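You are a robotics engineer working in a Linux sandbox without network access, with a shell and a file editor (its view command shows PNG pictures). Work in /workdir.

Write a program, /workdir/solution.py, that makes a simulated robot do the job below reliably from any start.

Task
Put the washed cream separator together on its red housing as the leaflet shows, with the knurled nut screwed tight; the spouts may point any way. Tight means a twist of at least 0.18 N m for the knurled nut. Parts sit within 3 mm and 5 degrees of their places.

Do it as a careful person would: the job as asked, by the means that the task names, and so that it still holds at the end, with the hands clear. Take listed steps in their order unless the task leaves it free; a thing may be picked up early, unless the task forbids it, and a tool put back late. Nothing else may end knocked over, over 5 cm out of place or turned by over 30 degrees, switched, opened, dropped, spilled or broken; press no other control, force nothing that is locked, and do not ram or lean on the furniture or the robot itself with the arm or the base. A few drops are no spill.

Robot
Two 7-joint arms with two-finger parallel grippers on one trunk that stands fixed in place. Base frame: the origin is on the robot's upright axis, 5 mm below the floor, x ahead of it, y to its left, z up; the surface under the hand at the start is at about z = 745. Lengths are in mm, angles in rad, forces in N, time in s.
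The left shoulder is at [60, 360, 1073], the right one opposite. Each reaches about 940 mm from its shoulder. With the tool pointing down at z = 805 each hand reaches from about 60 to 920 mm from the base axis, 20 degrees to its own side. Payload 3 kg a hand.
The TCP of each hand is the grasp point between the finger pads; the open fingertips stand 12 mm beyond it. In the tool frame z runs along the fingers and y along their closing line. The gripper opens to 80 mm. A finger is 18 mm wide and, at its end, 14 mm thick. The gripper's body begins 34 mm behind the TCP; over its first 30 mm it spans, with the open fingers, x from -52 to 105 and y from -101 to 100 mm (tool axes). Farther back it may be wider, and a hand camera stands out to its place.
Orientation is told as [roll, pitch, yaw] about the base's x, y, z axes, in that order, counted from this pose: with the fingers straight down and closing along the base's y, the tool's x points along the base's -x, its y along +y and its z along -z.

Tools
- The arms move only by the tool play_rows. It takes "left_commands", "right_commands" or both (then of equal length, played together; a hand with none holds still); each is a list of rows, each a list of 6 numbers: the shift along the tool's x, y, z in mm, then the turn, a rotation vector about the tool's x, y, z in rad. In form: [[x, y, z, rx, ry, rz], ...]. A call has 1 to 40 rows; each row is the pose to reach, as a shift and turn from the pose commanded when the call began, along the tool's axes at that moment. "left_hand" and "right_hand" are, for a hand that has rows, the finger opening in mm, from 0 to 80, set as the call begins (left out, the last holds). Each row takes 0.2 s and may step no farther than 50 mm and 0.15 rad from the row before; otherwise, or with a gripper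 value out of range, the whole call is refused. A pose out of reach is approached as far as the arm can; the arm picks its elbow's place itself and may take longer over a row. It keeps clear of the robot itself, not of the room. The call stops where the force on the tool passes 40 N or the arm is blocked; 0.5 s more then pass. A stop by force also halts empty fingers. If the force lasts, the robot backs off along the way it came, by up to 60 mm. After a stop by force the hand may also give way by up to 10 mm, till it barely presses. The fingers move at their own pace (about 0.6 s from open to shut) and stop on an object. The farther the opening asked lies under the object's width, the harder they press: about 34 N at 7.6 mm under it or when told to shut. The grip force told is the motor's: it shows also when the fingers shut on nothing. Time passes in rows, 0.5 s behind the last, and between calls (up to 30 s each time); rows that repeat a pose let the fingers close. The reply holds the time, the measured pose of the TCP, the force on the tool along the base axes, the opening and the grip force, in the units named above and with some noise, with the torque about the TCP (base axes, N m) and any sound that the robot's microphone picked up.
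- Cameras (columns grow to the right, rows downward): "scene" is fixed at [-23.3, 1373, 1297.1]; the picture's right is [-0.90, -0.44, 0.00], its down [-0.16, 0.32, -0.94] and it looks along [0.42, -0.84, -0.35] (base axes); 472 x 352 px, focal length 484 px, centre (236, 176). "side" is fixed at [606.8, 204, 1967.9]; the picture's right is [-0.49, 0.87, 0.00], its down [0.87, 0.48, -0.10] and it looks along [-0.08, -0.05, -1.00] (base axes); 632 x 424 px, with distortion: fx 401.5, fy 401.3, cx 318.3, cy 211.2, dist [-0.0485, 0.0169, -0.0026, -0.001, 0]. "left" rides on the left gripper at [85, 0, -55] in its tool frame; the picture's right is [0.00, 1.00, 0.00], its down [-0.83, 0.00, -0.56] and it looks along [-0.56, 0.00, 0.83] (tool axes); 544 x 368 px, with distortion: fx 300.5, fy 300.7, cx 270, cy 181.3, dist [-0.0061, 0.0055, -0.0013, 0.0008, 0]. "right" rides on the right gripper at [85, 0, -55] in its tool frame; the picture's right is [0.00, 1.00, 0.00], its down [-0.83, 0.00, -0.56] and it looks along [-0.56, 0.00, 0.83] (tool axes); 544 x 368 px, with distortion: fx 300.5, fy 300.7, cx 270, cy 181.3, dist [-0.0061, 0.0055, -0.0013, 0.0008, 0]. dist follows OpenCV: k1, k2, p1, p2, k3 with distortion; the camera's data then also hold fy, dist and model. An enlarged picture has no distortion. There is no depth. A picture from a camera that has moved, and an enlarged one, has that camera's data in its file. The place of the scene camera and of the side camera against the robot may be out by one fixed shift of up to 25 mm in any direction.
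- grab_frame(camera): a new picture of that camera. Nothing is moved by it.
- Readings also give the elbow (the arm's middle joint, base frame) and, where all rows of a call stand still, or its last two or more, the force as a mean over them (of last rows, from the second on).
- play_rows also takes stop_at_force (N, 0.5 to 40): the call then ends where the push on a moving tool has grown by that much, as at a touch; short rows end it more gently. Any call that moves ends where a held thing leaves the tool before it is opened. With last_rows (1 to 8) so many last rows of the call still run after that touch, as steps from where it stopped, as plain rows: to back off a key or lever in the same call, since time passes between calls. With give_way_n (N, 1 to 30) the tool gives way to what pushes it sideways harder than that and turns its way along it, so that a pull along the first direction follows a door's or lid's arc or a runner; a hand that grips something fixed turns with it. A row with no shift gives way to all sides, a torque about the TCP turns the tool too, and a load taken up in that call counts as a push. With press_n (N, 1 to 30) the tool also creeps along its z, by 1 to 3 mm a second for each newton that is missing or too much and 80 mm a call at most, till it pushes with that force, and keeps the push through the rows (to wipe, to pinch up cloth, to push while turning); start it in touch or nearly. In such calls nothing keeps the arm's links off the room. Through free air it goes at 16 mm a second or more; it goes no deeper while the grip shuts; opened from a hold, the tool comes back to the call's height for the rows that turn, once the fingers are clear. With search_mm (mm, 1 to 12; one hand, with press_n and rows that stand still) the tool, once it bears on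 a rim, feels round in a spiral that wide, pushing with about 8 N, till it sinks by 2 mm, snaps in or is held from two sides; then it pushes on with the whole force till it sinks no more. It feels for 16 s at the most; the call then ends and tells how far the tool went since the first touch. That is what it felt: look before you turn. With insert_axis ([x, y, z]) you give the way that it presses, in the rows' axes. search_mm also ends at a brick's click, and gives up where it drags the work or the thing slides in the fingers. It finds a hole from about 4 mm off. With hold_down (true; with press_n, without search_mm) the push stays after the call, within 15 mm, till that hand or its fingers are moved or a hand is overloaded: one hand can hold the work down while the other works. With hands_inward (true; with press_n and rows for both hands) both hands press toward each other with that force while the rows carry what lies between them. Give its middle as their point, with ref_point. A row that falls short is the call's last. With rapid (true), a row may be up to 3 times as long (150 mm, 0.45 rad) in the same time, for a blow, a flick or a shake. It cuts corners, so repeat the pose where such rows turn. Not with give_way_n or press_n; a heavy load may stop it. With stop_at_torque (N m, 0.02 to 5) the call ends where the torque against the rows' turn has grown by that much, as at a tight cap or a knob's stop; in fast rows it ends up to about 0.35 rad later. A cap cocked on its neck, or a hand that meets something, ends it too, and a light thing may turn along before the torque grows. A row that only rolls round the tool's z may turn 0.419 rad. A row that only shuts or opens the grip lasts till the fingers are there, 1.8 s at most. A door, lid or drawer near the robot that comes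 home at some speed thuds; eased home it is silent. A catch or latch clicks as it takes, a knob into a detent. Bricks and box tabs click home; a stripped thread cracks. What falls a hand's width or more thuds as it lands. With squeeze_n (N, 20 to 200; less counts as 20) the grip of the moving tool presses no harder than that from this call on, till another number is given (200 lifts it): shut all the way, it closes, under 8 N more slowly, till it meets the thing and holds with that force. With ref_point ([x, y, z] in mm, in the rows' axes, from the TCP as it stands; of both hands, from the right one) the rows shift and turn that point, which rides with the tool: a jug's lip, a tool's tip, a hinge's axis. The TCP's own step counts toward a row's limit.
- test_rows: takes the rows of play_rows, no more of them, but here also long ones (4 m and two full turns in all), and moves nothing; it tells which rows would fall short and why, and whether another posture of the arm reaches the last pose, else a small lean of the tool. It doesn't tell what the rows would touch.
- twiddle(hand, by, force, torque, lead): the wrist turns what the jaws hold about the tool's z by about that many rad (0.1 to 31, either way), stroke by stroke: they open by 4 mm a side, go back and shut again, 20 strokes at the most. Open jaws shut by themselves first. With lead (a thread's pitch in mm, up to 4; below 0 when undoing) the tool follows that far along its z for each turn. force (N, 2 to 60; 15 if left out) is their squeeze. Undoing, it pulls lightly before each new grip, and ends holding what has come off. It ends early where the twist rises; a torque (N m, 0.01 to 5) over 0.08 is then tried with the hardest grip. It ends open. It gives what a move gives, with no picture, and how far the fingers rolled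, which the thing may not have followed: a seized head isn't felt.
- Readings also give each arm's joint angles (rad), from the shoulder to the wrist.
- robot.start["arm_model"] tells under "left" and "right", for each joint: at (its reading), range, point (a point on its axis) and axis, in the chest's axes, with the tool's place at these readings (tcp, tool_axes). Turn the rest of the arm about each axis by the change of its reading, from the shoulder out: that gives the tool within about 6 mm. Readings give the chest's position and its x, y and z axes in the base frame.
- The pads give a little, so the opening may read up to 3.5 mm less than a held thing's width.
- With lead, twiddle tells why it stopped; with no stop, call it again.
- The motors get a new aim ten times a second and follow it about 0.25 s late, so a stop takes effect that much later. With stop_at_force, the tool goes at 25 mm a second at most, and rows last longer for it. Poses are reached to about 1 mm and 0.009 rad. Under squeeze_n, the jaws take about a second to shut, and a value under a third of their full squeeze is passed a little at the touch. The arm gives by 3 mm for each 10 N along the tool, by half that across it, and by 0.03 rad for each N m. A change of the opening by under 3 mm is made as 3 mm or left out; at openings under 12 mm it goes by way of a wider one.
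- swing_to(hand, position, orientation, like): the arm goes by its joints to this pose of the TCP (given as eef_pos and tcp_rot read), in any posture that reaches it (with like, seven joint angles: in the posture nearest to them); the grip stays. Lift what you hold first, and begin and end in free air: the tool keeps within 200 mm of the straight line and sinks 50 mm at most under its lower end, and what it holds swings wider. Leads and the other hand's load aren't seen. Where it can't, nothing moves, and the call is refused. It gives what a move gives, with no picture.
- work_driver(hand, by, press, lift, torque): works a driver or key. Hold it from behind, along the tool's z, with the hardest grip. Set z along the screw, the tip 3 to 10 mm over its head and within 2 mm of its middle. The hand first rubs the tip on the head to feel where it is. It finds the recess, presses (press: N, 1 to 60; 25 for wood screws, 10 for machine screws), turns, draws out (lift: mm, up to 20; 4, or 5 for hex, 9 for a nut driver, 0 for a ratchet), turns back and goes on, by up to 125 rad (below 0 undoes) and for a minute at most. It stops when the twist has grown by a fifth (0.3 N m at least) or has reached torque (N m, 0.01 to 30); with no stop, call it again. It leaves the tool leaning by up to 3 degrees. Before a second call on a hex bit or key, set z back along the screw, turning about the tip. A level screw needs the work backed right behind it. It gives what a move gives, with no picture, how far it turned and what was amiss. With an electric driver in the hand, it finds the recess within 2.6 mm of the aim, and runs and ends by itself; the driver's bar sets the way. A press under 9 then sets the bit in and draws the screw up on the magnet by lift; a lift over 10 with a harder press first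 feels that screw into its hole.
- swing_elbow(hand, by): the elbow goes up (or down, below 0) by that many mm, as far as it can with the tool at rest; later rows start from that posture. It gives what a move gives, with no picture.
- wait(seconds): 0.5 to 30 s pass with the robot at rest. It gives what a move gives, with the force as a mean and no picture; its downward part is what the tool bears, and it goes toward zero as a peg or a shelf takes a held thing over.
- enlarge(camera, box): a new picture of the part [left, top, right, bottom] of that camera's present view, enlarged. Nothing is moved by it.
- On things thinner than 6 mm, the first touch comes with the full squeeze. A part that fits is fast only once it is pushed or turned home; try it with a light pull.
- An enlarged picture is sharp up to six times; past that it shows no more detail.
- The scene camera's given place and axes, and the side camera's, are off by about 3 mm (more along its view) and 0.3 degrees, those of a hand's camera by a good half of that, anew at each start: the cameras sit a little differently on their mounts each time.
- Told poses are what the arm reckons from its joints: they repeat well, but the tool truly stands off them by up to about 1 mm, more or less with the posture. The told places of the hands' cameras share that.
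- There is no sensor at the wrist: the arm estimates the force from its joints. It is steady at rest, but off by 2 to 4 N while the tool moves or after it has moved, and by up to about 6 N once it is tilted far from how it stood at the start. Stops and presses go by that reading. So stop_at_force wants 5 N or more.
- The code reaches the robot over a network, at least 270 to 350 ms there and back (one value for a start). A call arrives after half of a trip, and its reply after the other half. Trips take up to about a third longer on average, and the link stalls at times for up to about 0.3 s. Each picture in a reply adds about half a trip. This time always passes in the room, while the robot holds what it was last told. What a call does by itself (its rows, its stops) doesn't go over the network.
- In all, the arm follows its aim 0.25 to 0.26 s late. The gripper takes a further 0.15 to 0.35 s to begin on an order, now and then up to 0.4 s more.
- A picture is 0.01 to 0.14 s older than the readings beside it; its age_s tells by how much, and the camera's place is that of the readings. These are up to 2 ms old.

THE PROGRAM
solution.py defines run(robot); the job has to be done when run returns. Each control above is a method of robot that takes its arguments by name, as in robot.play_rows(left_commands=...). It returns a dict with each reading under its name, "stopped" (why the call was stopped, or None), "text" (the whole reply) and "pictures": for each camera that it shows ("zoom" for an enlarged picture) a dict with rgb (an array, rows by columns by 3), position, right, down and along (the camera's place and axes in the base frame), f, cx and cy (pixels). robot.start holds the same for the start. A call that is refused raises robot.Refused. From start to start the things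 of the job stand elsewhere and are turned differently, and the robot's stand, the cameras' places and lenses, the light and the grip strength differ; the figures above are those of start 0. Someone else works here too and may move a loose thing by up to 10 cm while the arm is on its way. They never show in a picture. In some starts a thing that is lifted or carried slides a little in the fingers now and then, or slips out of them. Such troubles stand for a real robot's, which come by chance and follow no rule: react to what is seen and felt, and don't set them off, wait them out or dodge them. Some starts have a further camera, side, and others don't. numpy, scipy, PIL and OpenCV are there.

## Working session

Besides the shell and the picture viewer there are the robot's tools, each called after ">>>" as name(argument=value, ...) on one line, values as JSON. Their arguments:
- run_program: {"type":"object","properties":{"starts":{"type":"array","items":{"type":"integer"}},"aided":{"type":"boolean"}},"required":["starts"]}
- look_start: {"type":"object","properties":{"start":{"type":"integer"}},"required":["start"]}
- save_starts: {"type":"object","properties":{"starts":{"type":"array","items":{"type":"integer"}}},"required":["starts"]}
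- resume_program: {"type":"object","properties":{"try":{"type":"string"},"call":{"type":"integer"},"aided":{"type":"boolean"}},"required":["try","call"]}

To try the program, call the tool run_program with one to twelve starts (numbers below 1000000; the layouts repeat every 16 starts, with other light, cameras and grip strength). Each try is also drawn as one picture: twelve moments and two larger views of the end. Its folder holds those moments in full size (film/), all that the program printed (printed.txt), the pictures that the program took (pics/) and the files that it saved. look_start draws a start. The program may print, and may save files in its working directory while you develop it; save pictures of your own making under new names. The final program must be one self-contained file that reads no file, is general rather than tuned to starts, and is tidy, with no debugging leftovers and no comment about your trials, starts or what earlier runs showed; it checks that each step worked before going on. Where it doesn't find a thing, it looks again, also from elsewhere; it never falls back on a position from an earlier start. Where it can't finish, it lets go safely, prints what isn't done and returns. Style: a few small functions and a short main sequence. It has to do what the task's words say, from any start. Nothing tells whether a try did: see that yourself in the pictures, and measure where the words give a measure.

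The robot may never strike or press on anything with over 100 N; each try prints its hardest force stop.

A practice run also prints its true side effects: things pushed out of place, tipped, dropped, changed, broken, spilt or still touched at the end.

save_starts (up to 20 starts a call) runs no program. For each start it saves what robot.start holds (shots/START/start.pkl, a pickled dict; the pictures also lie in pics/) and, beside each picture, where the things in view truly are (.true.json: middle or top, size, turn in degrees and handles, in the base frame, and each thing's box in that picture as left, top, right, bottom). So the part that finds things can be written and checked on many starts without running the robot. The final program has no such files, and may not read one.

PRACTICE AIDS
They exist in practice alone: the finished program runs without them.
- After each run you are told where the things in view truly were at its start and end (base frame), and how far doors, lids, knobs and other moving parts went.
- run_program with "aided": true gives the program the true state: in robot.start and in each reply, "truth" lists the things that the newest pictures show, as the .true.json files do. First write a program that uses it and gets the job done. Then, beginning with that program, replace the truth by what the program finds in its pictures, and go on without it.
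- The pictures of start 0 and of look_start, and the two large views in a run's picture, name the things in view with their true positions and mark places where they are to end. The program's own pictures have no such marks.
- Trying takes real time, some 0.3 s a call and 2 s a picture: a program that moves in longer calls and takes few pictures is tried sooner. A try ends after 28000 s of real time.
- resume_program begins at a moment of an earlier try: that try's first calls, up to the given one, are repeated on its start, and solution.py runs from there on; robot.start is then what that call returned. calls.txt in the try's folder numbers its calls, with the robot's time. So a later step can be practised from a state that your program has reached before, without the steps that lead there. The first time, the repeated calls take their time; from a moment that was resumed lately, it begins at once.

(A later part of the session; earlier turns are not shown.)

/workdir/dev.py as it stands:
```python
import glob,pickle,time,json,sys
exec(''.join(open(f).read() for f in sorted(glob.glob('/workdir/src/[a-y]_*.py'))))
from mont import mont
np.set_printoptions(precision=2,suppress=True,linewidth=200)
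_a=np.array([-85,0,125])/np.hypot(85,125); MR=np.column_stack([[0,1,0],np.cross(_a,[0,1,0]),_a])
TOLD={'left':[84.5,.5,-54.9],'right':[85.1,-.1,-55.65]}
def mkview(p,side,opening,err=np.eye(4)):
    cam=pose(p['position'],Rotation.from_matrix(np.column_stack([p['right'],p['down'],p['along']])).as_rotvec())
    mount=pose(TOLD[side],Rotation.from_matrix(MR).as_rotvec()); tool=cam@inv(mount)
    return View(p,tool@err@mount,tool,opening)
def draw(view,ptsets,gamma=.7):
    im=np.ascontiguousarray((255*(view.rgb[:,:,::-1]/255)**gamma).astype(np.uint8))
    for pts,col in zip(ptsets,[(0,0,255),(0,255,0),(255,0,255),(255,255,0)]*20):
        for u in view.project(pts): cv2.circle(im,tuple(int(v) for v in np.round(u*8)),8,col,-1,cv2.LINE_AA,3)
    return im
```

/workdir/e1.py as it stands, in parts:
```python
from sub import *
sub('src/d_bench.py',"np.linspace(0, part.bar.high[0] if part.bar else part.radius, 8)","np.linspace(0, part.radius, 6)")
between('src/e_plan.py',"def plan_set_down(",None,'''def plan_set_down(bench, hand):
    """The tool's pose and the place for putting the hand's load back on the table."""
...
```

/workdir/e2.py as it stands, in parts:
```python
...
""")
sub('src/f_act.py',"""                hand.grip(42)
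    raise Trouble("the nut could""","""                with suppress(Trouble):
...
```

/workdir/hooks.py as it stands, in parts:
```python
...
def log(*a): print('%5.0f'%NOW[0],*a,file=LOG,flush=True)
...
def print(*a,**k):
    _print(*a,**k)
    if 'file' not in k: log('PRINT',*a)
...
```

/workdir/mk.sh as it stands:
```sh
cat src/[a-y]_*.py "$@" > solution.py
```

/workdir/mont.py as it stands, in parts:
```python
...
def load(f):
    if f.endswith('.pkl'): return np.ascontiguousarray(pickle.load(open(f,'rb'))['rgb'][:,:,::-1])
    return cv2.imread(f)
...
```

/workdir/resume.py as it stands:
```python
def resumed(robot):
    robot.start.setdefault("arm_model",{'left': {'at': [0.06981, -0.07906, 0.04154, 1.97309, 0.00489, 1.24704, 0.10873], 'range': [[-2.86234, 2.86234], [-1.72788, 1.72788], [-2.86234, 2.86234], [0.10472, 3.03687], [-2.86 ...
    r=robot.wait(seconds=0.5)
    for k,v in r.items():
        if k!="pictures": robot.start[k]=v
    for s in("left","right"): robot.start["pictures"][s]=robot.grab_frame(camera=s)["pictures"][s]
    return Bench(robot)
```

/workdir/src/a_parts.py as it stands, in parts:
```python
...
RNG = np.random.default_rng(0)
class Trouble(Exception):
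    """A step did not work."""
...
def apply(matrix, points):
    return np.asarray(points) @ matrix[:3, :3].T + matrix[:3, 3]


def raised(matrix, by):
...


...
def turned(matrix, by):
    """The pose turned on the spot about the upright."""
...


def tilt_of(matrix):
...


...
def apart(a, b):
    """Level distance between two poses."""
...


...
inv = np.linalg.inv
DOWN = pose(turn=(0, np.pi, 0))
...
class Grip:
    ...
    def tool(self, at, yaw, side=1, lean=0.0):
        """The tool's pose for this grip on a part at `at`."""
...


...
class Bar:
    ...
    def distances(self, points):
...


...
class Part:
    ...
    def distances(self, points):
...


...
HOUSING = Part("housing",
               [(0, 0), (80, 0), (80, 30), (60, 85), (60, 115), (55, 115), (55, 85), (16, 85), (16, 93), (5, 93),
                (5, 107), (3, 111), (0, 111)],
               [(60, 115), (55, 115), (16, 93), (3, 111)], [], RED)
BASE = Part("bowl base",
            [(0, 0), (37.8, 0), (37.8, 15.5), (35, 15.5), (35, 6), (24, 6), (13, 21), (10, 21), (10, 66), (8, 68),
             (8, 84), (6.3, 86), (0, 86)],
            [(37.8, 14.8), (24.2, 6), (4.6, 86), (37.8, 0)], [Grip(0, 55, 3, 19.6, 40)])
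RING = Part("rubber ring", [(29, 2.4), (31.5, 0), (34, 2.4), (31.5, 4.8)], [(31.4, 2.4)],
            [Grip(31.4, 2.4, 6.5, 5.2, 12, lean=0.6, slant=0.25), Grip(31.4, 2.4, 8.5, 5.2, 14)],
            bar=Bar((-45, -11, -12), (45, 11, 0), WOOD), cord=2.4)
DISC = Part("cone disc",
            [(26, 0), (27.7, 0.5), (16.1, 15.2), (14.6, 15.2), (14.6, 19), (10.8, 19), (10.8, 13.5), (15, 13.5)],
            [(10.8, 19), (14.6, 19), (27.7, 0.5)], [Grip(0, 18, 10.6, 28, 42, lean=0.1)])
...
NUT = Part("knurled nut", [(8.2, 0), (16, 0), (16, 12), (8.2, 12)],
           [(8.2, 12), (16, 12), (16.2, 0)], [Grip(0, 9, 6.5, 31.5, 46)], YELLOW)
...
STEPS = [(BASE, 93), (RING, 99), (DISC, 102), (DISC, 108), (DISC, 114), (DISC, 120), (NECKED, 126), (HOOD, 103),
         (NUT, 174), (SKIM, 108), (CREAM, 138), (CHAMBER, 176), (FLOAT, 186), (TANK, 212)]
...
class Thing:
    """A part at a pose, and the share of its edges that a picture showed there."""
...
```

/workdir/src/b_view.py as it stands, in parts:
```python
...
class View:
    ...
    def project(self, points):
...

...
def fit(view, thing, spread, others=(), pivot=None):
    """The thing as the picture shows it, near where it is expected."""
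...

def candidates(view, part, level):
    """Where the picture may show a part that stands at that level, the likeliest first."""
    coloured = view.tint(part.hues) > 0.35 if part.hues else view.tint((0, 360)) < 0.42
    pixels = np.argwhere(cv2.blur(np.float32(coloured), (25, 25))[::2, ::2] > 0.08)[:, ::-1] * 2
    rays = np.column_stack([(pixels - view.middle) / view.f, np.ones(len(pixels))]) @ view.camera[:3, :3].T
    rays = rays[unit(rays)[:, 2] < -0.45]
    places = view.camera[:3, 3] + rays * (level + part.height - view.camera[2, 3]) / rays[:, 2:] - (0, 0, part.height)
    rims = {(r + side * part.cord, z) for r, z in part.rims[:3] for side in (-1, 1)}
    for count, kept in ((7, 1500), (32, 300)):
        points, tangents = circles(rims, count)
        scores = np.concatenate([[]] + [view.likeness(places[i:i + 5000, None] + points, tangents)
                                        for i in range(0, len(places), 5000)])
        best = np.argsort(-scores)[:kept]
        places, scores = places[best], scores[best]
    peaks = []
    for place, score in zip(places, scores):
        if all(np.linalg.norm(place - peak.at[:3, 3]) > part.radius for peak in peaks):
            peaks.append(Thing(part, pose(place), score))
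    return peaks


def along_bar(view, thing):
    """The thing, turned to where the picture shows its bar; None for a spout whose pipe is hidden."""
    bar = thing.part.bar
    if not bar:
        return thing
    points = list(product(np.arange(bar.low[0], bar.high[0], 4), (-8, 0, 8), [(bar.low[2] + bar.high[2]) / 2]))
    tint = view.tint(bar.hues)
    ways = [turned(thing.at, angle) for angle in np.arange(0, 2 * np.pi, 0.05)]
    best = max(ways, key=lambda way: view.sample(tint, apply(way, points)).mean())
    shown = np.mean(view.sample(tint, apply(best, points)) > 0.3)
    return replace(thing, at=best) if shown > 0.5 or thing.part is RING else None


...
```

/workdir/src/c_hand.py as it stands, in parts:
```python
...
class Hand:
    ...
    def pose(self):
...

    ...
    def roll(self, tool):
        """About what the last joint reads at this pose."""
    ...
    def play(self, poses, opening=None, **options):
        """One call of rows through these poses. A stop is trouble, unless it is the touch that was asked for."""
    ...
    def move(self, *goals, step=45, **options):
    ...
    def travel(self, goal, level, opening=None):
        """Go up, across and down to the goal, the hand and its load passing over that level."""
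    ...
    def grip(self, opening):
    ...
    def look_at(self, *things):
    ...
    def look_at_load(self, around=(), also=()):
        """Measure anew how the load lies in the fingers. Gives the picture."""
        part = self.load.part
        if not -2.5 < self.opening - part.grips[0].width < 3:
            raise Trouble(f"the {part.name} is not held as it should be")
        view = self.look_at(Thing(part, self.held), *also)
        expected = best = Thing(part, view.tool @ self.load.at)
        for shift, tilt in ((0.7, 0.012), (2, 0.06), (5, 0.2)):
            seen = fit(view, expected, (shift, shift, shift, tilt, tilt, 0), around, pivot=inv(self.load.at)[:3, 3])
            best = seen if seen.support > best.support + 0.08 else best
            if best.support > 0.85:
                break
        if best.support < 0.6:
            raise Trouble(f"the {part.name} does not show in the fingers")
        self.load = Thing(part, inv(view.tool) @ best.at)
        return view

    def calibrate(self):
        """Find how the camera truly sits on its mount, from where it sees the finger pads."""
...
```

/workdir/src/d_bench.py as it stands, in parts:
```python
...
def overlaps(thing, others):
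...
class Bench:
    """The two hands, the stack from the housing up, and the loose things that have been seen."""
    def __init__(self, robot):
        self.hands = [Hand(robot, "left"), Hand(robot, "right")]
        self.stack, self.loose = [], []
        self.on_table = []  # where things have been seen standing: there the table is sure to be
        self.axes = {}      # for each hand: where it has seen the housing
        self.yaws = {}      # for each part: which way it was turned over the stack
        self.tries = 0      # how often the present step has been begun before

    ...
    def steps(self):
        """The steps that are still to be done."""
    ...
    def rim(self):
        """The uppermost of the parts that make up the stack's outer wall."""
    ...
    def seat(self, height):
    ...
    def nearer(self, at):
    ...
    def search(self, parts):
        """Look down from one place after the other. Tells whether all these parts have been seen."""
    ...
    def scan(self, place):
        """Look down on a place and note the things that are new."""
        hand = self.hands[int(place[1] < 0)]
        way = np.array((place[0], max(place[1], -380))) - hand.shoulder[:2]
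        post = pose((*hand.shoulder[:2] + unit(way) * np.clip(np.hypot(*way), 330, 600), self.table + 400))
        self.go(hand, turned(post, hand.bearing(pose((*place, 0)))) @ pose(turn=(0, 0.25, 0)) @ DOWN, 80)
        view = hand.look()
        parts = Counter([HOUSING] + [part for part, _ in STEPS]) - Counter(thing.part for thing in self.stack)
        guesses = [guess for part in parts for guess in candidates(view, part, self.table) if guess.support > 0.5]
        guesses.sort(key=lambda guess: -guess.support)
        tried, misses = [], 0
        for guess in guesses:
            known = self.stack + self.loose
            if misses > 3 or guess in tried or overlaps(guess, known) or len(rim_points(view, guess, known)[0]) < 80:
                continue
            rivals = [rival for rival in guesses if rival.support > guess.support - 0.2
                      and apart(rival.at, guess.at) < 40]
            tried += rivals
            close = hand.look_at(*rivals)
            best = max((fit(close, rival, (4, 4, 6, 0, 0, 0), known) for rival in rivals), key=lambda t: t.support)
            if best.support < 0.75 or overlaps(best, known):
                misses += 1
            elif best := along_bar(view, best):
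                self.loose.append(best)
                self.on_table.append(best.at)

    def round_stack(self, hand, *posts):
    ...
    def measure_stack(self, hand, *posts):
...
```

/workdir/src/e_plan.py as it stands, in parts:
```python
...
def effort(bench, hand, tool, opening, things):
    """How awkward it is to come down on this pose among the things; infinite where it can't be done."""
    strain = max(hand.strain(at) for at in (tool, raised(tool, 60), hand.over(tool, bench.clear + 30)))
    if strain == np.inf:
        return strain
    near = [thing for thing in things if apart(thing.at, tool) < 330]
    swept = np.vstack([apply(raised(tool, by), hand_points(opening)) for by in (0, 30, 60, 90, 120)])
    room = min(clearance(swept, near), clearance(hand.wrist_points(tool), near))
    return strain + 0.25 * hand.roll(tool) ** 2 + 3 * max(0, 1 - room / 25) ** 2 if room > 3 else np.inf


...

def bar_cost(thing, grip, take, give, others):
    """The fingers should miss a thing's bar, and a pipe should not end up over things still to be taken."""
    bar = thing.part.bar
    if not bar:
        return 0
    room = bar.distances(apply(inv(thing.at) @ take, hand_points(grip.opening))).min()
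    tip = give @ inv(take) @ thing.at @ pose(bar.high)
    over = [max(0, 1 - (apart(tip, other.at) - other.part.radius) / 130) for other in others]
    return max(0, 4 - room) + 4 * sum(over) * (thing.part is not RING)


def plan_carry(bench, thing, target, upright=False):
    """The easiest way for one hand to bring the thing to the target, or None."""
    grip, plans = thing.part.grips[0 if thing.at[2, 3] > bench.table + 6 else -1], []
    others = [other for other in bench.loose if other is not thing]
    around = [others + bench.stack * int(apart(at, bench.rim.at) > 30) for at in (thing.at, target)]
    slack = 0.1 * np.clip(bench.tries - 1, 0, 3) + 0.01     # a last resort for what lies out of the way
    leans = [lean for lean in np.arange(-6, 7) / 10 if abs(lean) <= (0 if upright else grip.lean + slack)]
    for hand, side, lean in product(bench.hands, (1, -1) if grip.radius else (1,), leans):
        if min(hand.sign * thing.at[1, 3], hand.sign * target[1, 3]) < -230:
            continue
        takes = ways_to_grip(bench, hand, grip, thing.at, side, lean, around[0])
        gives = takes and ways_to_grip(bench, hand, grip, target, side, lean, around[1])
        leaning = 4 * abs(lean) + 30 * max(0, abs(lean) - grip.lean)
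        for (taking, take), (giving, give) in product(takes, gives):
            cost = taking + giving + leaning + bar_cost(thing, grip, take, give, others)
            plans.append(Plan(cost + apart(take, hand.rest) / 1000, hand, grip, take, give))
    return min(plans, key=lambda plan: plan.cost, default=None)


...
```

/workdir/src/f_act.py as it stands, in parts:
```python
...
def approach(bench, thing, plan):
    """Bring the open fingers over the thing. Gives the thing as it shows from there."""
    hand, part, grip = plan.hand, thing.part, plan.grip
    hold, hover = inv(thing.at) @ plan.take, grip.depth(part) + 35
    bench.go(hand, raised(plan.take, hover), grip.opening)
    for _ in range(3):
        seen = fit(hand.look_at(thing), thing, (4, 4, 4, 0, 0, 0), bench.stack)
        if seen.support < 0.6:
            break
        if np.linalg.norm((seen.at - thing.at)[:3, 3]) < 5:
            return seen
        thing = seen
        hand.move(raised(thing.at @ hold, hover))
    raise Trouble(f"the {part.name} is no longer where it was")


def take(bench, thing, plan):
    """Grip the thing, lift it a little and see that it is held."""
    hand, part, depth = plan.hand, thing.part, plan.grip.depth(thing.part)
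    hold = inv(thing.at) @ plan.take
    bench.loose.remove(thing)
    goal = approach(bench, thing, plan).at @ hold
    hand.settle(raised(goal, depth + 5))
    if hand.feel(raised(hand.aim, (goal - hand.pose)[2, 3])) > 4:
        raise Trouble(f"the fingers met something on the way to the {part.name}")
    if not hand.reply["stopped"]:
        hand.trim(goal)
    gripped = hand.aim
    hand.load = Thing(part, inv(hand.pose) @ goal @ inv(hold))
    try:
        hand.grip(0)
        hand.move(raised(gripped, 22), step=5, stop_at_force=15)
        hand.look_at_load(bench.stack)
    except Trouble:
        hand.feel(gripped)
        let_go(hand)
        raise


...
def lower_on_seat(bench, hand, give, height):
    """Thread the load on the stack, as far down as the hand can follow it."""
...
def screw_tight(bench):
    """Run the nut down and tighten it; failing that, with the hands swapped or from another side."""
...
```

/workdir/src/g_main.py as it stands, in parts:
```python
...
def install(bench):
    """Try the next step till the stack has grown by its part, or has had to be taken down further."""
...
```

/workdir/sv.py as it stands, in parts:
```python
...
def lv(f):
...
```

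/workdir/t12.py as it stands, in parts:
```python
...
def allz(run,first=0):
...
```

View /workdir/pics/m1.png

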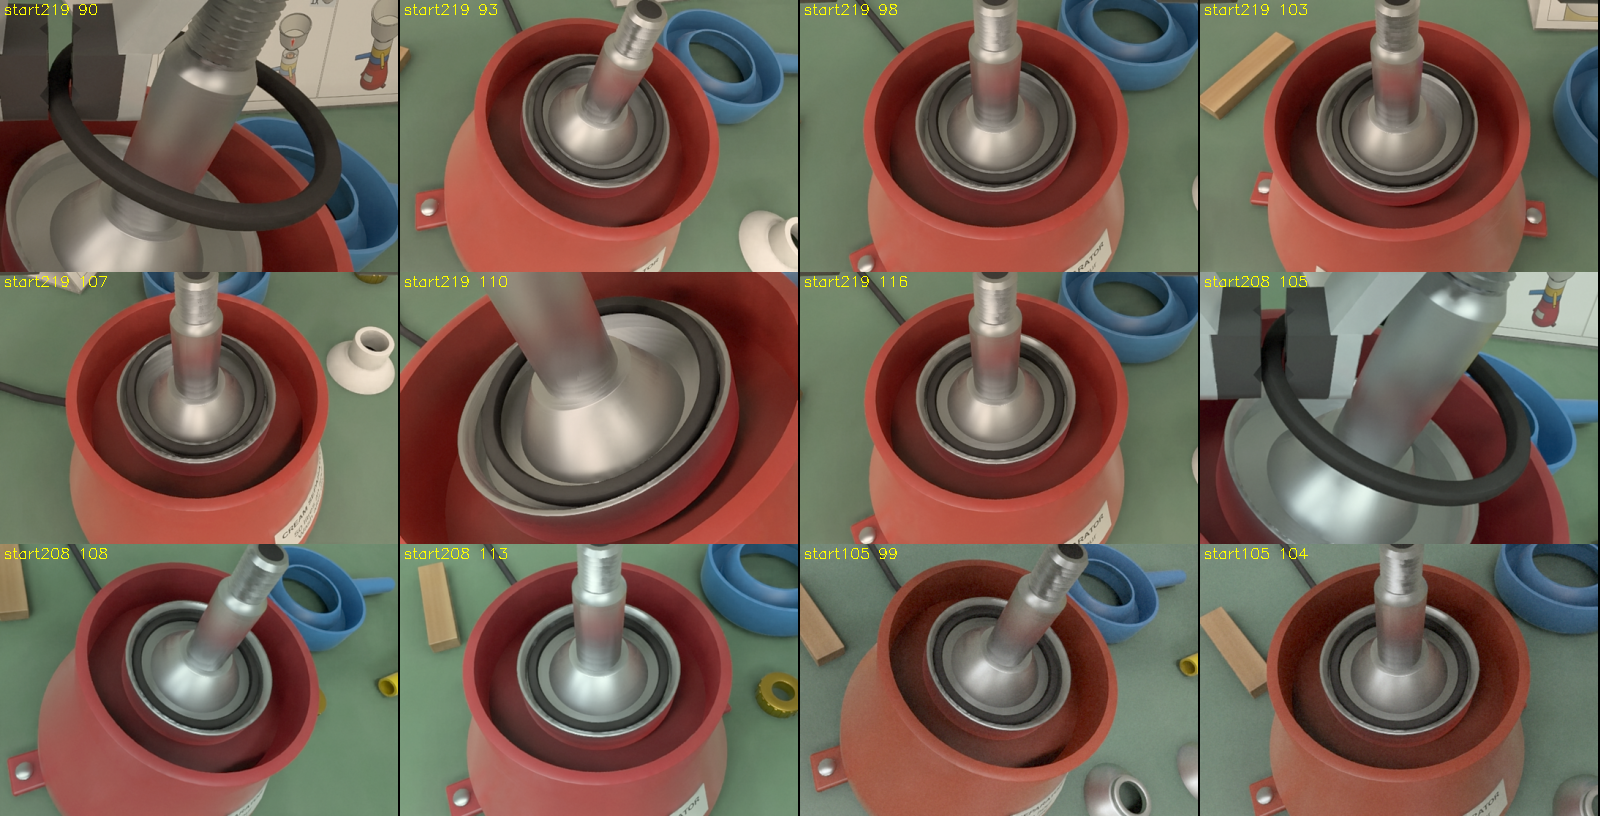

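```bash
cd /workdir && cp -r src old/src6 && cat > e3.py <<'E'
def sub(f,a,b):
    s=open('/workdir/src/'+f).read(); assert s.count(a)==1,(f,a,s.count(a)); open('/workdir/src/'+f,'w').write(s.replace(a,b))
E
python - <<'E'
from e3 import sub
sub('b_view.py','''def candidates(view''','''def fit_freely(view, thing, spreads, others=(), pivot=None):
    """Fit with one spread after the other, taking a wider one only where it explains the picture clearly better."""
    best = Thing(thing.part, thing.at)
    for spread in spreads:
        seen = fit(view, thing, spread, others, pivot)
        best = seen if seen.support > best.support + 0.08 else best
        if best.support > 0.85:
            break
    return best


def candidates(view''')
sub('c_hand.py','''        expected = best = Thing(part, view.tool @ self.load.at)
        for shift, tilt in ((0.7, 0.012), (2, 0.06), (5, 0.2)):
            seen = fit(view, expected, (shift, shift, shift, tilt, tilt, 0), around, pivot=inv(self.load.at)[:3, 3])
            best = seen if seen.support > best.support + 0.08 else best
            if best.support > 0.85:
                break
        if best.support < 0.6:
            raise Trouble(f"the {part.name} does not show in the fingers")
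        self.load = Thing(part, inv(view.tool) @ best.at)
''','''        spreads = [(shift, shift, shift, tilt, tilt, 0) for shift, tilt in ((0.7, 0.012), (2, 0.06), (5, 0.2))]
        seen = fit_freely(view, Thing(part, view.tool @ self.load.at), spreads, around, inv(self.load.at)[:3, 3])
        if seen.support < 0.6:
            raise Trouble(f"the {part.name} does not show in the fingers")
        self.load = Thing(part, inv(view.tool) @ seen.at)
''')
E
python - <<'E'
from t12 import *
for run,first,p,part,table,hous in(('035_start210',85,(843,176,751),RING,742,(676,96)),('035_start214',300,(729,-109,757),NUT,747,(751,-13))):
    known=[Thing(HOUSING,pose((*hous,table)))]; g=None
    for n,v in allz(run,first):
        u=v.project(np.array(p,float))
        if not(10<u[0]<534 and 10<u[1]<358): continue
        if v.f<320:
            c=[c for c in candidates(v,part,table) if apart(c.at,pose(p))<25]
            g=c[0] if c else None
            print(run,n,'wide',g and (g.at[:3,3],round(g.support,2)))
        elif g and v.f>900:
            a=fit(v,g,(4,4,6,0,0,0),known); b=fit(v,g,(4,4,6,.2,.2,0),known)
            print('    ',n,'up %.2f'%a.support,'tilted %.2f'%b.support,apply(b.at,(0,0,part.height/2))-p,b.at[:3,2],'%.0f deg'%np.degrees(tilt_of(b.at)))
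E
grep -h "PLAN rubber\|PLAN necked" runs/03[23]*/log.txt | grep -o "lean 0.[0-9]*" | sort | uniq -c; nproc
```

```text
035_start210 98 wide (array([847.7 , 176.98, 742.  ]), np.float64(0.67))
035_start210 103 wide (array([855.33, 182.92, 742.  ]), np.float64(0.47))
035_start210 106 wide (array([855.83, 176.96, 742.  ]), np.float64(0.69))
035_start210 111 wide (array([850.59, 177.88, 742.  ]), np.float64(0.84))
     112 up 0.65 tilted 0.99 [2.26 2.07 0.14] [-0.18 -0.09  0.98] 12 deg
035_start210 117 wide (array([855.12, 177.68, 742.  ]), np.float64(0.65))
     118 up 0.43 tilted 0.78 [ 5.29  1.57 -2.2 ] [-0.18 -0.09  0.98] 12 deg
035_start210 121 wide (array([848.33, 174.79, 742.  ]), np.float64(0.82))
     122 up 0.61 tilted 0.99 [ 2.11  1.99 -0.03] [-0.18 -0.09  0.98] 12 deg
     124 up 0.62 tilted 0.99 [1.78 2.09 0.56] [-0.18 -0.09  0.98] 11 deg
035_start210 129 wide None
035_start210 131 wide None
035_start210 138 wide (array([854.18, 185.51, 742.  ]), np.float64(0.45))
035_start210 148 wide (array([856.43, 180.63, 742.  ]), np.float64(0.77))
     149 up 0.48 tilted 0.79 [ 3.81  1.38 -0.07] [-0.18 -0.09  0.98] 12 deg
035_start210 157 wide (array([848.25, 175.99, 742.  ]), np.float64(0.78))
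     158 up 0.53 tilted 0.94 [1.25 2.06 1.75] [-0.17 -0.09  0.98] 11 deg
035_start210 162 wide (array([846.94, 177.02, 742.  ]), np.float64(0.87))
     163 up 0.64 tilted 1.00 [2.38 2.19 0.55] [-0.18 -0.09  0.98] 11 deg
035_start210 177 wide (array([854.37, 188.93, 742.  ]), np.float64(0.54))
     179 up 0.54 tilted 0.85 [ 1.79  6.71 -1.71] [-0.17 -0.12  0.98] 12 deg
035_start210 186 wide (array([857.53, 187.02, 742.  ]), np.float64(0.59))
     187 up 0.52 tilted 0.86 [-1.04  4.44  0.67] [-0.18 -0.11  0.98] 12 deg
035_start210 193 wide (array([846.89, 175.62, 742.  ]), np.float64(0.84))
     194 up 0.63 tilted 0.98 [ 1.16  2.41 -0.04] [-0.18 -0.09  0.98] 12 deg
     195 up 0.64 tilted 0.98 [ 1.21  2.42 -0.04] [-0.18 -0.09  0.98] 12 deg
035_start214 314 wide (array([ 730.04, -111.41,  747.  ]), np.float64(0.67))
035_start214 320 wide (array([ 727.82, -109.6 ,  747.  ]), np.float64(0.72))
035_start214 323 wide (array([ 727.96, -110.71,  747.  ]), np.float64(0.84))
     324 up 0.62 tilted 0.88 [ 2.71  0.97 -6.48] [-0.32 -0.16  0.93] 21 deg
035_start214 332 wide (array([ 717.73, -109.42,  747.  ]), np.float64(0.14))
035_start214 336 wide (array([ 732.87, -109.15,  747.  ]), np.float64(0.74))
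     337 up 0.56 tilted 0.58 [ 5.5   1.44 -5.43] [-0.26 -0.11  0.96] 16 deg
035_start214 339 wide (array([ 728.78, -107.95,  747.  ]), np.float64(0.85))
     340 up 0.59 tilted 0.83 [ 1.98  1.03 -4.56] [-0.25 -0.03  0.97] 14 deg
035_start214 343 wide (array([ 729.98, -112.38,  747.  ]), np.float64(0.77))
     344 up 0.56 tilted 0.74 [ 3.48 -2.76 -6.03] [-0.27  0.03  0.96] 16 deg
035_start214 347 wide (array([ 730.16, -105.85,  747.  ]), np.float64(0.83))
     348 up 0.53 tilted 0.77 [ 2.98  3.67 -5.3 ] [-0.22 -0.16  0.96] 16 deg
035_start214 352 wide (array([ 726.8 , -106.22,  747.  ]), np.float64(0.76))
     353 up 0.53 tilted 0.70 [ 4.15  1.01 -5.71] [-0.22  0.03  0.97] 13 deg
035_start214 357 wide None
035_start214 359 wide (array([ 726.55, -108.35,  747.  ]), np.float64(0.64))
     360 up 0.52 tilted 0.81 [-0.16  1.33 -4.4 ] [-0.19  0.05  0.98] 11 deg
035_start214 365 wide (array([ 731.46, -107.66,  747.  ]), np.float64(0.76))
     366 up 0.48 tilted 0.65 [ 3.18  0.76 -2.07] [-0.3  -0.07  0.95] 18 deg
035_start214 368 wide (array([ 729.36, -109.  ,  747.  ]), np.float64(0.82))
     369 up 0.54 tilted 0.77 [ 0.93  0.43 -0.4 ] [-0.2  -0.19  0.96] 16 deg
035_start214 371 wide (array([ 727.17, -109.39,  747.  ]), np.float64(0.75))
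     372 up 0.55 tilted 0.83 [ 2.56 -0.72 -4.35] [-0.23 -0.01  0.97] 13 deg
035_start214 374 wide (array([ 728.48, -106.68,  747.  ]), np.float64(0.79))
     375 up 0.56 tilted 0.79 [ 2.01  2.31 -3.29] [-0.17 -0.15  0.97] 13 deg
035_start214 378 wide (array([ 727.61, -111.89,  747.  ]), np.float64(0.73))
     379 up 0.62 tilted 0.82 [ 2.   -1.29 -4.16] [-0.24  0.03  0.97] 14 deg
     16 lean 0.00
      2 lean 0.10
      2 lean 0.20
     20 lean 0.25
      2 lean 0.27
      1 lean 0.30
      1 lean 0.32
      1 lean 0.40
      1 lean 0.47
2
```

```bash
cd /workdir && grep -h "look_at_load<take knurled" runs/0[23]*/log.txt | grep -o "tilt [0-9.]*" | sort -k2 -n | tail -4 | tr '\n' ' '; grep -h "approach<take" runs/03[23]*/log.txt | awk '{for(i=1;i<NF;i++) if($i=="q" && $(i+1)<0.86) print $4,$5}' | sort | uniq -c; cat > t13.py <<'E'
from t12 import *
from sv import lv
import re
n=0
for f in sorted(glob.glob('runs/03[23]*/v*_approach.pkl')):
    v,b=lv(f); t=b[0]
    a=fit(v,Thing(t.part,pose(RNG.normal(0,1.5,3))@t.at),(4,4,4,0,0,0)); n+=1
    if a.support<=.85:
        c=fit(v,Thing(t.part,pose(RNG.normal(0,1.5,3))@t.at),(4,4,6,.2,.2,0))
        if c.support>a.support+.04: print(f[5:22],t.part.name,'%.2f %.2f'%(a.support,c.support),'tilt %.1f'%np.degrees(tilt_of(c.at)),(c.at-t.at)[:3,3],(a.at-t.at)[:3,3],flush=True)
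print(n)
E
timeout 560 python t13.py
```

```text
tilt 0.9 tilt 0.9 tilt 0.9 tilt 0.9       8 bowl base
     13 cone disc
      1 float chamber
032_start41/v021_ bowl base 0.84 0.88 tilt 0.5 [-0.08 -0.07 -0.55] [0.   0.01 0.  ]
032_start49/v028_ bowl base 0.82 0.91 tilt 0.6 [-0.04  0.06 -0.84] [-0.  0.  0.]
032_start51/v055_ bowl base 0.84 0.90 tilt 0.4 [-0.03  0.15 -0.64] [-0. -0. -0.]
033_start58/v024_ bowl base 0.81 0.88 tilt 0.5 [-0.03  0.1  -0.76] [-0. -0.  0.]
033_start60/v020_ bowl base 0.79 0.87 tilt 0.6 [-0.03  0.06 -0.93] [0. 0. 0.]
370
```

```bash
cd /workdir && python - <<'E'
from e3 import sub
sub('b_view.py','ways = [turned(thing.at, angle) for angle','ways = [thing.at @ pose(turn=(0, 0, angle)) for angle')
sub('d_bench.py','''            best = max((fit(close, rival, (4, 4, 6, 0, 0, 0), known) for rival in rivals), key=lambda t: t.support)
            if best.support < 0.75 or overlaps(best, known):
                misses += 1
            elif best := along_bar(view, best):
                self.loose.append(best)
                self.on_table.append(best.at)
''','''            best = max((self.examine(close, rival) for rival in rivals), key=lambda thing: thing.support)
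            if best.support < 0.75 or overlaps(best, known):
                misses += 1
            elif best := along_bar(view, best):
                self.note(best)

    def examine(self, view, guess):
        """Fit a guess to a closer picture. The part that is due may have fallen, and so may lie tilted."""
        tilts = (0, 0.2) if self.stack and guess.part is self.steps[0][0] else (0,)
        return fit_freely(view, guess, [(4, 4, 6, tilt, tilt, 0) for tilt in tilts], self.stack + self.loose)

    def note(self, thing):
        self.loose.append(thing)
        self.on_table.append(thing.at)
        on_rest = not self.stack or tilt_of(thing.at) < 0.05 and thing.at[2, 3] > self.table + 6
        if thing.part is RING and on_rest:
            self.bars[RING] = thing.at
''')
sub('d_bench.py','''        self.axes = {} ''','''        self.bars = {}      # where a bar is that stays behind when its part is taken: the ring's rest
        self.axes = {} ''')
sub('e_plan.py','''    return strain + 0.25 * hand.roll(tool) ** 2 + 3 * max(0, 1 - room / 25) ** 2 if room > 3 else np.inf
''','''    dip = max(0, bench.table - swept[:, 2].min())    # by which the table would stop the hand short
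    if room <= 3 or dip > 9:
        return np.inf
    return strain + 0.25 * hand.roll(tool) ** 2 + 3 * max(0, 1 - room / 25) ** 2 + dip
''')
sub('e_plan.py','def bar_cost(thing,','def bar_cost(bench, thing,')
sub('e_plan.py','leaning + bar_cost(thing,','leaning + bar_cost(bench, thing,')
sub('e_plan.py','bar.distances(apply(inv(thing.at) @ take,','bar.distances(apply(inv(bench.bars.get(thing.part, thing.at)) @ take,')
sub('f_act.py','''        seen = fit(hand.look_at(thing), thing, (4, 4, 4, 0, 0, 0), bench.stack)
        if seen.support < 0.6:
            break
''','''        seen = fit_freely(hand.look_at(thing), thing, [(4, 4, 4, tilt, tilt, 0) for tilt in (0, 0.2)], bench.stack)
        if seen.support < 0.6:
            break
        if tilt_of(inv(thing.at) @ seen.at) > 0.1:
            bench.loose.append(seen)
            raise Trouble(f"the {part.name} lies at another tilt than was thought")
''')
sub('g_main.py','''    take(bench, thing, plan)
    lower_on_seat(bench''','''    take(bench, thing, plan)
    if part is NUT and tilt_of(DOWN @ hand.load.at) > 0.04:
        raise Trouble("it sits too crooked in the fingers to take its thread")
    lower_on_seat(bench''')
E
cat > drops.py <<'E'


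DR=dict(rng=None,done=Counter())
DROP_P=0.5
_carry=Bench.carry
def _dropping(bench,hand,goal):
    if DR['rng'] is None: DR['rng']=np.random.default_rng(int(hand.picture['rgb'].sum()))
    rng=DR['rng']; key=len(bench.stack)
    if DR['done'][key] or rng.random()>DROP_P*(0.5 if hand.load.part is DISC else 1.6):
        DR['done'][key]+=1
        return _carry(bench,hand,goal)
    DR['done'][key]+=1
    def follow(poses,**k):
        del hand.follow
        i=int(rng.integers(1,len(poses))); part=hand.load.part
        hand.follow(poses[:i])
        at=poses[min(i+1,len(poses)-1)]@hand.load.at
        print(f"DROP {part.name} row {i}/{len(poses)} at {at[:2,3].round()} h {at[2,3]-bench.table:.0f} r {apart(at,bench.rim.at):.0f}")
        try: hand.play((poses+[poses[-1]]*3)[i:i+3],min(80,hand.opening+14))
        except Trouble as e: log('during drop',e)
        with suppress(Trouble): hand.grip(0)
        raise Trouble("dropped")
    hand.follow=follow
    _carry(bench,hand,goal)
Bench.carry=_dropping
E
cat > r1.py <<'E'


def run(robot):
    bench=resumed(robot)
    for h in bench.hands: h.move(raised(h.aim,max(0,1000-h.aim[2,3])))
    skip=[BASE] if bench.hands[0].opening<2 else [p for p,_ in STEPS[:8]]
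    lost=STEPS[len(skip)][0]
    for hand in bench.hands:
        hand.travel(hand.rest, bench.table + 330); hand.calibrate()
    bench.search([HOUSING]+[p for p,_ in STEPS[len(skip)+1:]])
    bench.stack=[next(t for t in bench.loose if t.part is HOUSING)]; bench.loose.remove(bench.rim)
    for p,h in STEPS[:len(skip)]: bench.stack.append(Thing(p,bench.seat(h)))
    bench.measure_stack(bench.nearer(bench.rim.at))
    try:
        install(bench)
        if lost is NUT: screw_tight(bench)
        print('done')
    except Trouble as e: print('FAILED',e)
E
sh mk.sh hooks.py resume.py r1.py; for r in 210:62:80 214:240:275; do IFS=: read s a b <<<"$r"; awk -v a=$a -v b=$b '$1>=a && $1<=b{printf "%s:%s:%s ", $1,$2,substr($4,1,2)}' runs/035_start$s/calls.txt; echo; done; python - <<'E'
from t12 import *
for run,a,b in(('035_start210',70,104),('035_start214',290,322)):
    print(run,' | '.join(f"{n} f{v.f:.0f} {v.tool[:3,3].round().astype(int).tolist()}" for n,v in allz(run,a) if n<b))
    ns=[n for n,v in allz(run)]; cs=[int(l.split()[0]) for l in open(f'runs/{run}/calls.txt') if 'enlarge' in l]
    print([(n,c) for n,c in zip(ns,cs) if a<=n<b])
E
```

```text
62:112.8:pl 63:113.2:en 64:115.0:pl 65:116.4:pl 66:117.7:pl 67:119.0:pl 68:121.2:pl 69:123.1:pl 70:125.2:pl 71:125.5:en 72:128.2:pl 73:129.9:pl 74:131.7:pl 75:133.4:pl 76:135.9:pl 77:136.3:en 78:136.8:en 79:139.8:pl 80:142.1:pl 
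240:428.3:pl 241:430.8:pl 242:432.6:pl 243:434.6:pl 244:435.0:en 245:440.7:pl 246:441.0:en 247:442.6:pl 248:443.9:pl 249:449.2:pl 250:451.0:pl 251:451.4:en 252:453.6:pl 253:455.8:pl 254:456.1:en 255:460.6:pl 256:462.5:sw 257:466.6:pl 258:466.9:en 259:468.4:pl 260:468.8:en 261:470.8:pl 262:472.1:pl 263:474.4:pl 264:475.6:pl 265:477.5:pl 266:479.6:pl 267:479.9:en 268:483.0:pl 269:485.1:pl 270:486.9:pl 271:489.0:pl 272:489.4:en 273:489.9:en 274:493.8:pl 275:494.1:en 
035_start210 74 f400 [677, 96, 893] | 78 f518 [677, 96, 978] | 81 f706 [854, 217, 805] | 90 f588 [852, 218, 785] | 98 f300 [658, 104, 952] | 99 f545 [659, 104, 952] | 103 f300 [657, 92, 953]
[(74, 58), (78, 61), (81, 63), (90, 71), (98, 77), (99, 78), (103, 81)]
035_start214 291 f392 [751, -12, 910] | 294 f473 [749, -11, 970] | 299 f954 [747, -214, 795] | 301 f949 [747, -207, 806] | 308 f741 [746, -207, 784] | 314 f300 [732, -22, 1018] | 315 f579 [732, -22, 1018] | 317 f300 [731, -50, 1018] | 318 f575 [731, -50, 1018] | 320 f300 [708, -7, 1019] | 321 f579 [708, -7, 1019]
[(291, 251), (294, 254), (299, 258), (301, 260), (308, 267), (314, 272), (315, 273), (317, 275), (318, 276), (320, 278), (321, 279)]
```

>>> resume_program(try="035_start210", call=72)

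```text
start 210: the program crashed; ended at 307 s after 100 calls; force stops 0; side effects: none; picture: runs/036_start210/film.png
truly, at the start (base frame, mm): bowl base middle [503.0, 69.0, 785.0], turned -79.0 degrees; rubber ring middle [869.0, 189.0, 756.0], turned -71.0 degrees; cone disc middle [541.0, -50.0, 752.0], turned 166.0 degrees; cone disc middle [589.0, -463.0, 752.0], turned -43.0 degrees; cone disc middle [502.0, -234.0, 752.0], turned 172.0 degrees; cone disc middle [555.0, -322.0, 752.0], turned -77.0 degrees; necked disc middle [620.0, -160.0, 759.0], turned -143.0 degrees; bowl hood middle [476.0, 429.0, 774.0], turned -35.0 degrees; skim milk spout middle [795.0, -110.0, 761.0], turned -63.0 degrees; cream spout middle [735.0, -373.0, 765.0], turned -102.0 degrees; float chamber middle [596.0, 267.0, 764.0], turned -111.0 degrees; float middle [433.0, 189.0, 757.0], turned -23.0 degrees; milk tank middle [809.0, 481.0, 801.0], turned -82.0 degrees; knurled nut middle [656.0, -33.0, 748.0], turned 35.0 degrees; ring rest middle [869.0, 189.0, 748.0], turned 19.0 degrees
truly, at the end (base frame, mm): bowl base middle [676.0, 96.0, 878.0], turned -69.0 degrees; rubber ring middle [843.0, 176.0, 751.0], turned -69.0 degrees; cone disc middle [541.0, -50.0, 752.0], turned 166.0 degrees; cone disc middle [589.0, -463.0, 752.0], turned -43.0 degrees; cone disc middle [502.0, -234.0, 752.0], turned 172.0 degrees; cone disc middle [555.0, -322.0, 752.0], turned -77.0 degrees; necked disc middle [620.0, -160.0, 759.0], turned -143.0 degrees; bowl hood middle [476.0, 429.0, 774.0], turned -35.0 degrees; skim milk spout middle [795.0, -110.0, 761.0], turned -63.0 degrees; cream spout middle [735.0, -373.0, 765.0], turned -102.0 degrees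; float chamber middle [596.0, 267.0, 764.0], turned -111.0 degrees; float middle [433.0, 189.0, 757.0], turned -23.0 degrees; milk tank middle [809.0, 481.0, 801.0], turned -82.0 degrees; knurled nut middle [656.0, -33.0, 748.0], turned 35.0 degrees
Traceback (most recent call last):
  File "solution.py", line 1342, in run
    bench.stack=[next(t for t in bench.loose if t.part is HOUSING)]; bench.loose.remove(bench.rim)
                 ~~~~^^^^^^^^^^^^^^^^^^^^^^^^^^^^^^^^^^^^^^^^^^^^^
StopIteration
```

>>> resume_program(try="035_start214", call=271)

```text
start 214: the program crashed; ended at 670 s after 96 calls; force stops 0; side effects: none; picture: runs/037_start214/film.png
truly, at the start (base frame, mm): bowl base middle [575.0, 12.0, 790.0], turned 81.0 degrees; rubber ring middle [868.0, 59.0, 762.0], turned -67.0 degrees; cone disc middle [617.0, -95.0, 757.0], turned 137.0 degrees; cone disc middle [552.0, -232.0, 757.0], turned -81.0 degrees; cone disc middle [596.0, -350.0, 757.0], turned -102.0 degrees; cone disc middle [707.0, -525.0, 757.0], turned -76.0 degrees; necked disc middle [639.0, -210.0, 764.0], turned -94.0 degrees; bowl hood middle [632.0, 374.0, 779.0], turned 103.0 degrees; skim milk spout middle [848.0, -266.0, 766.0], turned -92.0 degrees; cream spout middle [732.0, -359.0, 770.0], turned 91.0 degrees; float chamber middle [575.0, 161.0, 769.0], turned -98.0 degrees; float middle [694.0, 196.0, 762.0], turned 168.0 degrees; milk tank middle [882.0, 389.0, 806.0], turned -74.0 degrees; knurled nut middle [746.0, -206.0, 753.0], turned -97.0 degrees
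truly, at the end (base frame, mm): bowl base middle [751.0, -13.0, 883.0], turned 72.0 degrees; rubber ring middle [751.0, -13.0, 849.0], turned 11.0 degrees; cone disc middle [751.0, -13.0, 859.0], turned 153.0 degrees; cone disc middle [751.0, -13.0, 865.0], turned -72.0 degrees; cone disc middle [751.0, -12.0, 871.0], turned -92.0 degrees; cone disc middle [750.0, -13.0, 877.0], turned -93.0 degrees; necked disc middle [751.0, -13.0, 890.0], turned -81.0 degrees; bowl hood middle [751.0, -13.0, 882.0], turned 73.0 degrees; skim milk spout middle [848.0, -266.0, 766.0], turned -92.0 degrees; cream spout middle [732.0, -359.0, 770.0], turned 91.0 degrees; float chamber middle [575.0, 161.0, 769.0], turned -98.0 degrees; float middle [694.0, 196.0, 762.0], turned 168.0 degrees; milk tank middle [882.0, 389.0, 806.0], turned -74.0 degrees; knurled nut middle [729.0, -109.0, 757.0], turned 82.0 degrees
Traceback (most recent call last):
  File "solution.py", line 1342, in run
    bench.stack=[next(t for t in bench.loose if t.part is HOUSING)]; bench.loose.remove(bench.rim)
                 ~~~~^^^^^^^^^^^^^^^^^^^^^^^^^^^^^^^^^^^^^^^^^^^^^
StopIteration
```

```bash
cd /workdir && cat > r1.py <<'E'


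def run(robot):
    bench=resumed(robot)
    for h in bench.hands: h.move(raised(h.aim,max(0,1000-h.aim[2,3])))
    ring=bench.hands[0].opening<2
    n,at=(1,(676,96,742)) if ring else (8,(751,-13,747))
    bench.stack=[Thing(HOUSING,pose(at))]; bench.on_table.append(pose(at))
    if ring: bench.bars[RING]=pose((869,189,754),(0,0,np.radians(19)))
    else: bench.on_table+=[pose((x,y,747)) for x,y in((575,12),(617,-95),(552,-232),(596,-350),(639,-210),(746,-206))]
    for p,h in STEPS[:n]: bench.stack.append(Thing(p,bench.seat(h)))
    for hand in bench.hands:
        hand.travel(hand.rest, bench.table + 330); hand.calibrate()
    bench.measure_stack(bench.nearer(bench.rim.at))
    bench.search([p for p,_ in STEPS[n+1:]])
    try:
        install(bench)
        if not ring: screw_tight(bench)
        print('done')
    except Trouble as e: print('FAILED',e)
E
sh mk.sh hooks.py resume.py r1.py
```

```text
(no output)
```

>>> resume_program(try="035_start210", call=72)

```text
start 210: the program crashed; ended at 158 s after 18 calls; force stops 0; side effects: sep ring on the floor; picture: runs/038_start210/film.png
truly, at the start (base frame, mm): bowl base middle [503.0, 69.0, 785.0], turned -79.0 degrees; rubber ring middle [869.0, 189.0, 756.0], turned -71.0 degrees; cone disc middle [541.0, -50.0, 752.0], turned 166.0 degrees; cone disc middle [589.0, -463.0, 752.0], turned -43.0 degrees; cone disc middle [502.0, -234.0, 752.0], turned 172.0 degrees; cone disc middle [555.0, -322.0, 752.0], turned -77.0 degrees; necked disc middle [620.0, -160.0, 759.0], turned -143.0 degrees; bowl hood middle [476.0, 429.0, 774.0], turned -35.0 degrees; skim milk spout middle [795.0, -110.0, 761.0], turned -63.0 degrees; cream spout middle [735.0, -373.0, 765.0], turned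 -102.0 degrees; float chamber middle [596.0, 267.0, 764.0], turned -111.0 degrees; float middle [433.0, 189.0, 757.0], turned -23.0 degrees; milk tank middle [809.0, 481.0, 801.0], turned -82.0 degrees; knurled nut middle [656.0, -33.0, 748.0], turned 35.0 degrees; ring rest middle [869.0, 189.0, 748.0], turned 19.0 degrees
truly, at the end (base frame, mm): bowl base middle [676.0, 96.0, 878.0], turned -69.0 degrees; rubber ring middle [94.0, 382.0, 4.0], turned 76.0 degrees; cone disc middle [541.0, -50.0, 752.0], turned 166.0 degrees; cone disc middle [589.0, -463.0, 752.0], turned -43.0 degrees; cone disc middle [502.0, -234.0, 752.0], turned 172.0 degrees; cone disc middle [555.0, -322.0, 752.0], turned -77.0 degrees; necked disc middle [620.0, -160.0, 759.0], turned -143.0 degrees; bowl hood middle [476.0, 429.0, 774.0], turned -35.0 degrees; skim milk spout middle [795.0, -110.0, 761.0], turned -63.0 degrees; cream spout middle [735.0, -373.0, 765.0], turned -102.0 degrees; float chamber middle [596.0, 267.0, 764.0], turned -111.0 degrees; float middle [433.0, 189.0, 757.0], turned -23.0 degrees; milk tank middle [809.0, 481.0, 801.0], turned -82.0 degrees; knurled nut middle [656.0, -33.0, 748.0], turned 35.0 degrees; ring rest middle [869.0, 189.0, 748.0], turned 19.0 degrees; leaflet middle [1081.0, -101.0, 875.0], turned -76.0 degrees
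Traceback (most recent call last):
  File "solution.py", line 1345, in run
    bench.measure_stack(bench.nearer(bench.rim.at))
    ~~~~~~~~~~~~~~~~~~~^^^^^^^^^^^^^^^^^^^^^^^^^^^^
  File "solution.py", line 761, in measure_stack
    raise Trouble(f"the {self.rim.part.name} does not show from close by")
<run_path>.Trouble: the housing does not show from close by
```

>>> resume_program(try="035_start214", call=271)

```text
start 214: the program ran to its end; ended at 680 s after 79 calls; force stops 1, the hardest at 51 N; side effects: none; picture: runs/039_start214/film.png
truly, at the start (base frame, mm): bowl base middle [575.0, 12.0, 790.0], turned 81.0 degrees; rubber ring middle [868.0, 59.0, 762.0], turned -67.0 degrees; cone disc middle [617.0, -95.0, 757.0], turned 137.0 degrees; cone disc middle [552.0, -232.0, 757.0], turned -81.0 degrees; cone disc middle [596.0, -350.0, 757.0], turned -102.0 degrees; cone disc middle [707.0, -525.0, 757.0], turned -76.0 degrees; necked disc middle [639.0, -210.0, 764.0], turned -94.0 degrees; bowl hood middle [632.0, 374.0, 779.0], turned 103.0 degrees; skim milk spout middle [848.0, -266.0, 766.0], turned -92.0 degrees; cream spout middle [732.0, -359.0, 770.0], turned 91.0 degrees; float chamber middle [575.0, 161.0, 769.0], turned -98.0 degrees; float middle [694.0, 196.0, 762.0], turned 168.0 degrees; milk tank middle [882.0, 389.0, 806.0], turned -74.0 degrees; knurled nut middle [746.0, -206.0, 753.0], turned -97.0 degrees
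truly, at the end (base frame, mm): bowl base middle [751.0, -13.0, 883.0], turned 72.0 degrees; bowl hood middle [751.0, -13.0, 882.0], turned 73.0 degrees; skim milk spout middle [848.0, -266.0, 766.0], turned -92.0 degrees; cream spout middle [732.0, -359.0, 770.0], turned 91.0 degrees; float chamber middle [575.0, 161.0, 769.0], turned -98.0 degrees; float middle [694.0, 196.0, 762.0], turned 168.0 degrees; milk tank middle [882.0, 389.0, 806.0], turned -74.0 degrees; knurled nut middle [729.0, -109.0, 757.0], turned 82.0 degrees
knurled nut: stopped in row 1 (right hand): the force on the tool passed its limit at 51 N (the readings are from after the stop); the commanded pose is now the measured one
knurled nut: the knurled nut is out of reach
knurled nut: the knurled nut is out of reach
knurled nut: the knurled nut is out of reach
knurled nut: the knurled nut is out of reach
knurled nut: the knurled nut is out of reach
knurled nut: the knurled nut is out of reach
knurled nut: the knurled nut is out of reach
knurled nut: the knurled nut is out of reach
knurled nut: the knurled nut is out of reach
FAILED the knurled nut could not be put in its place
```

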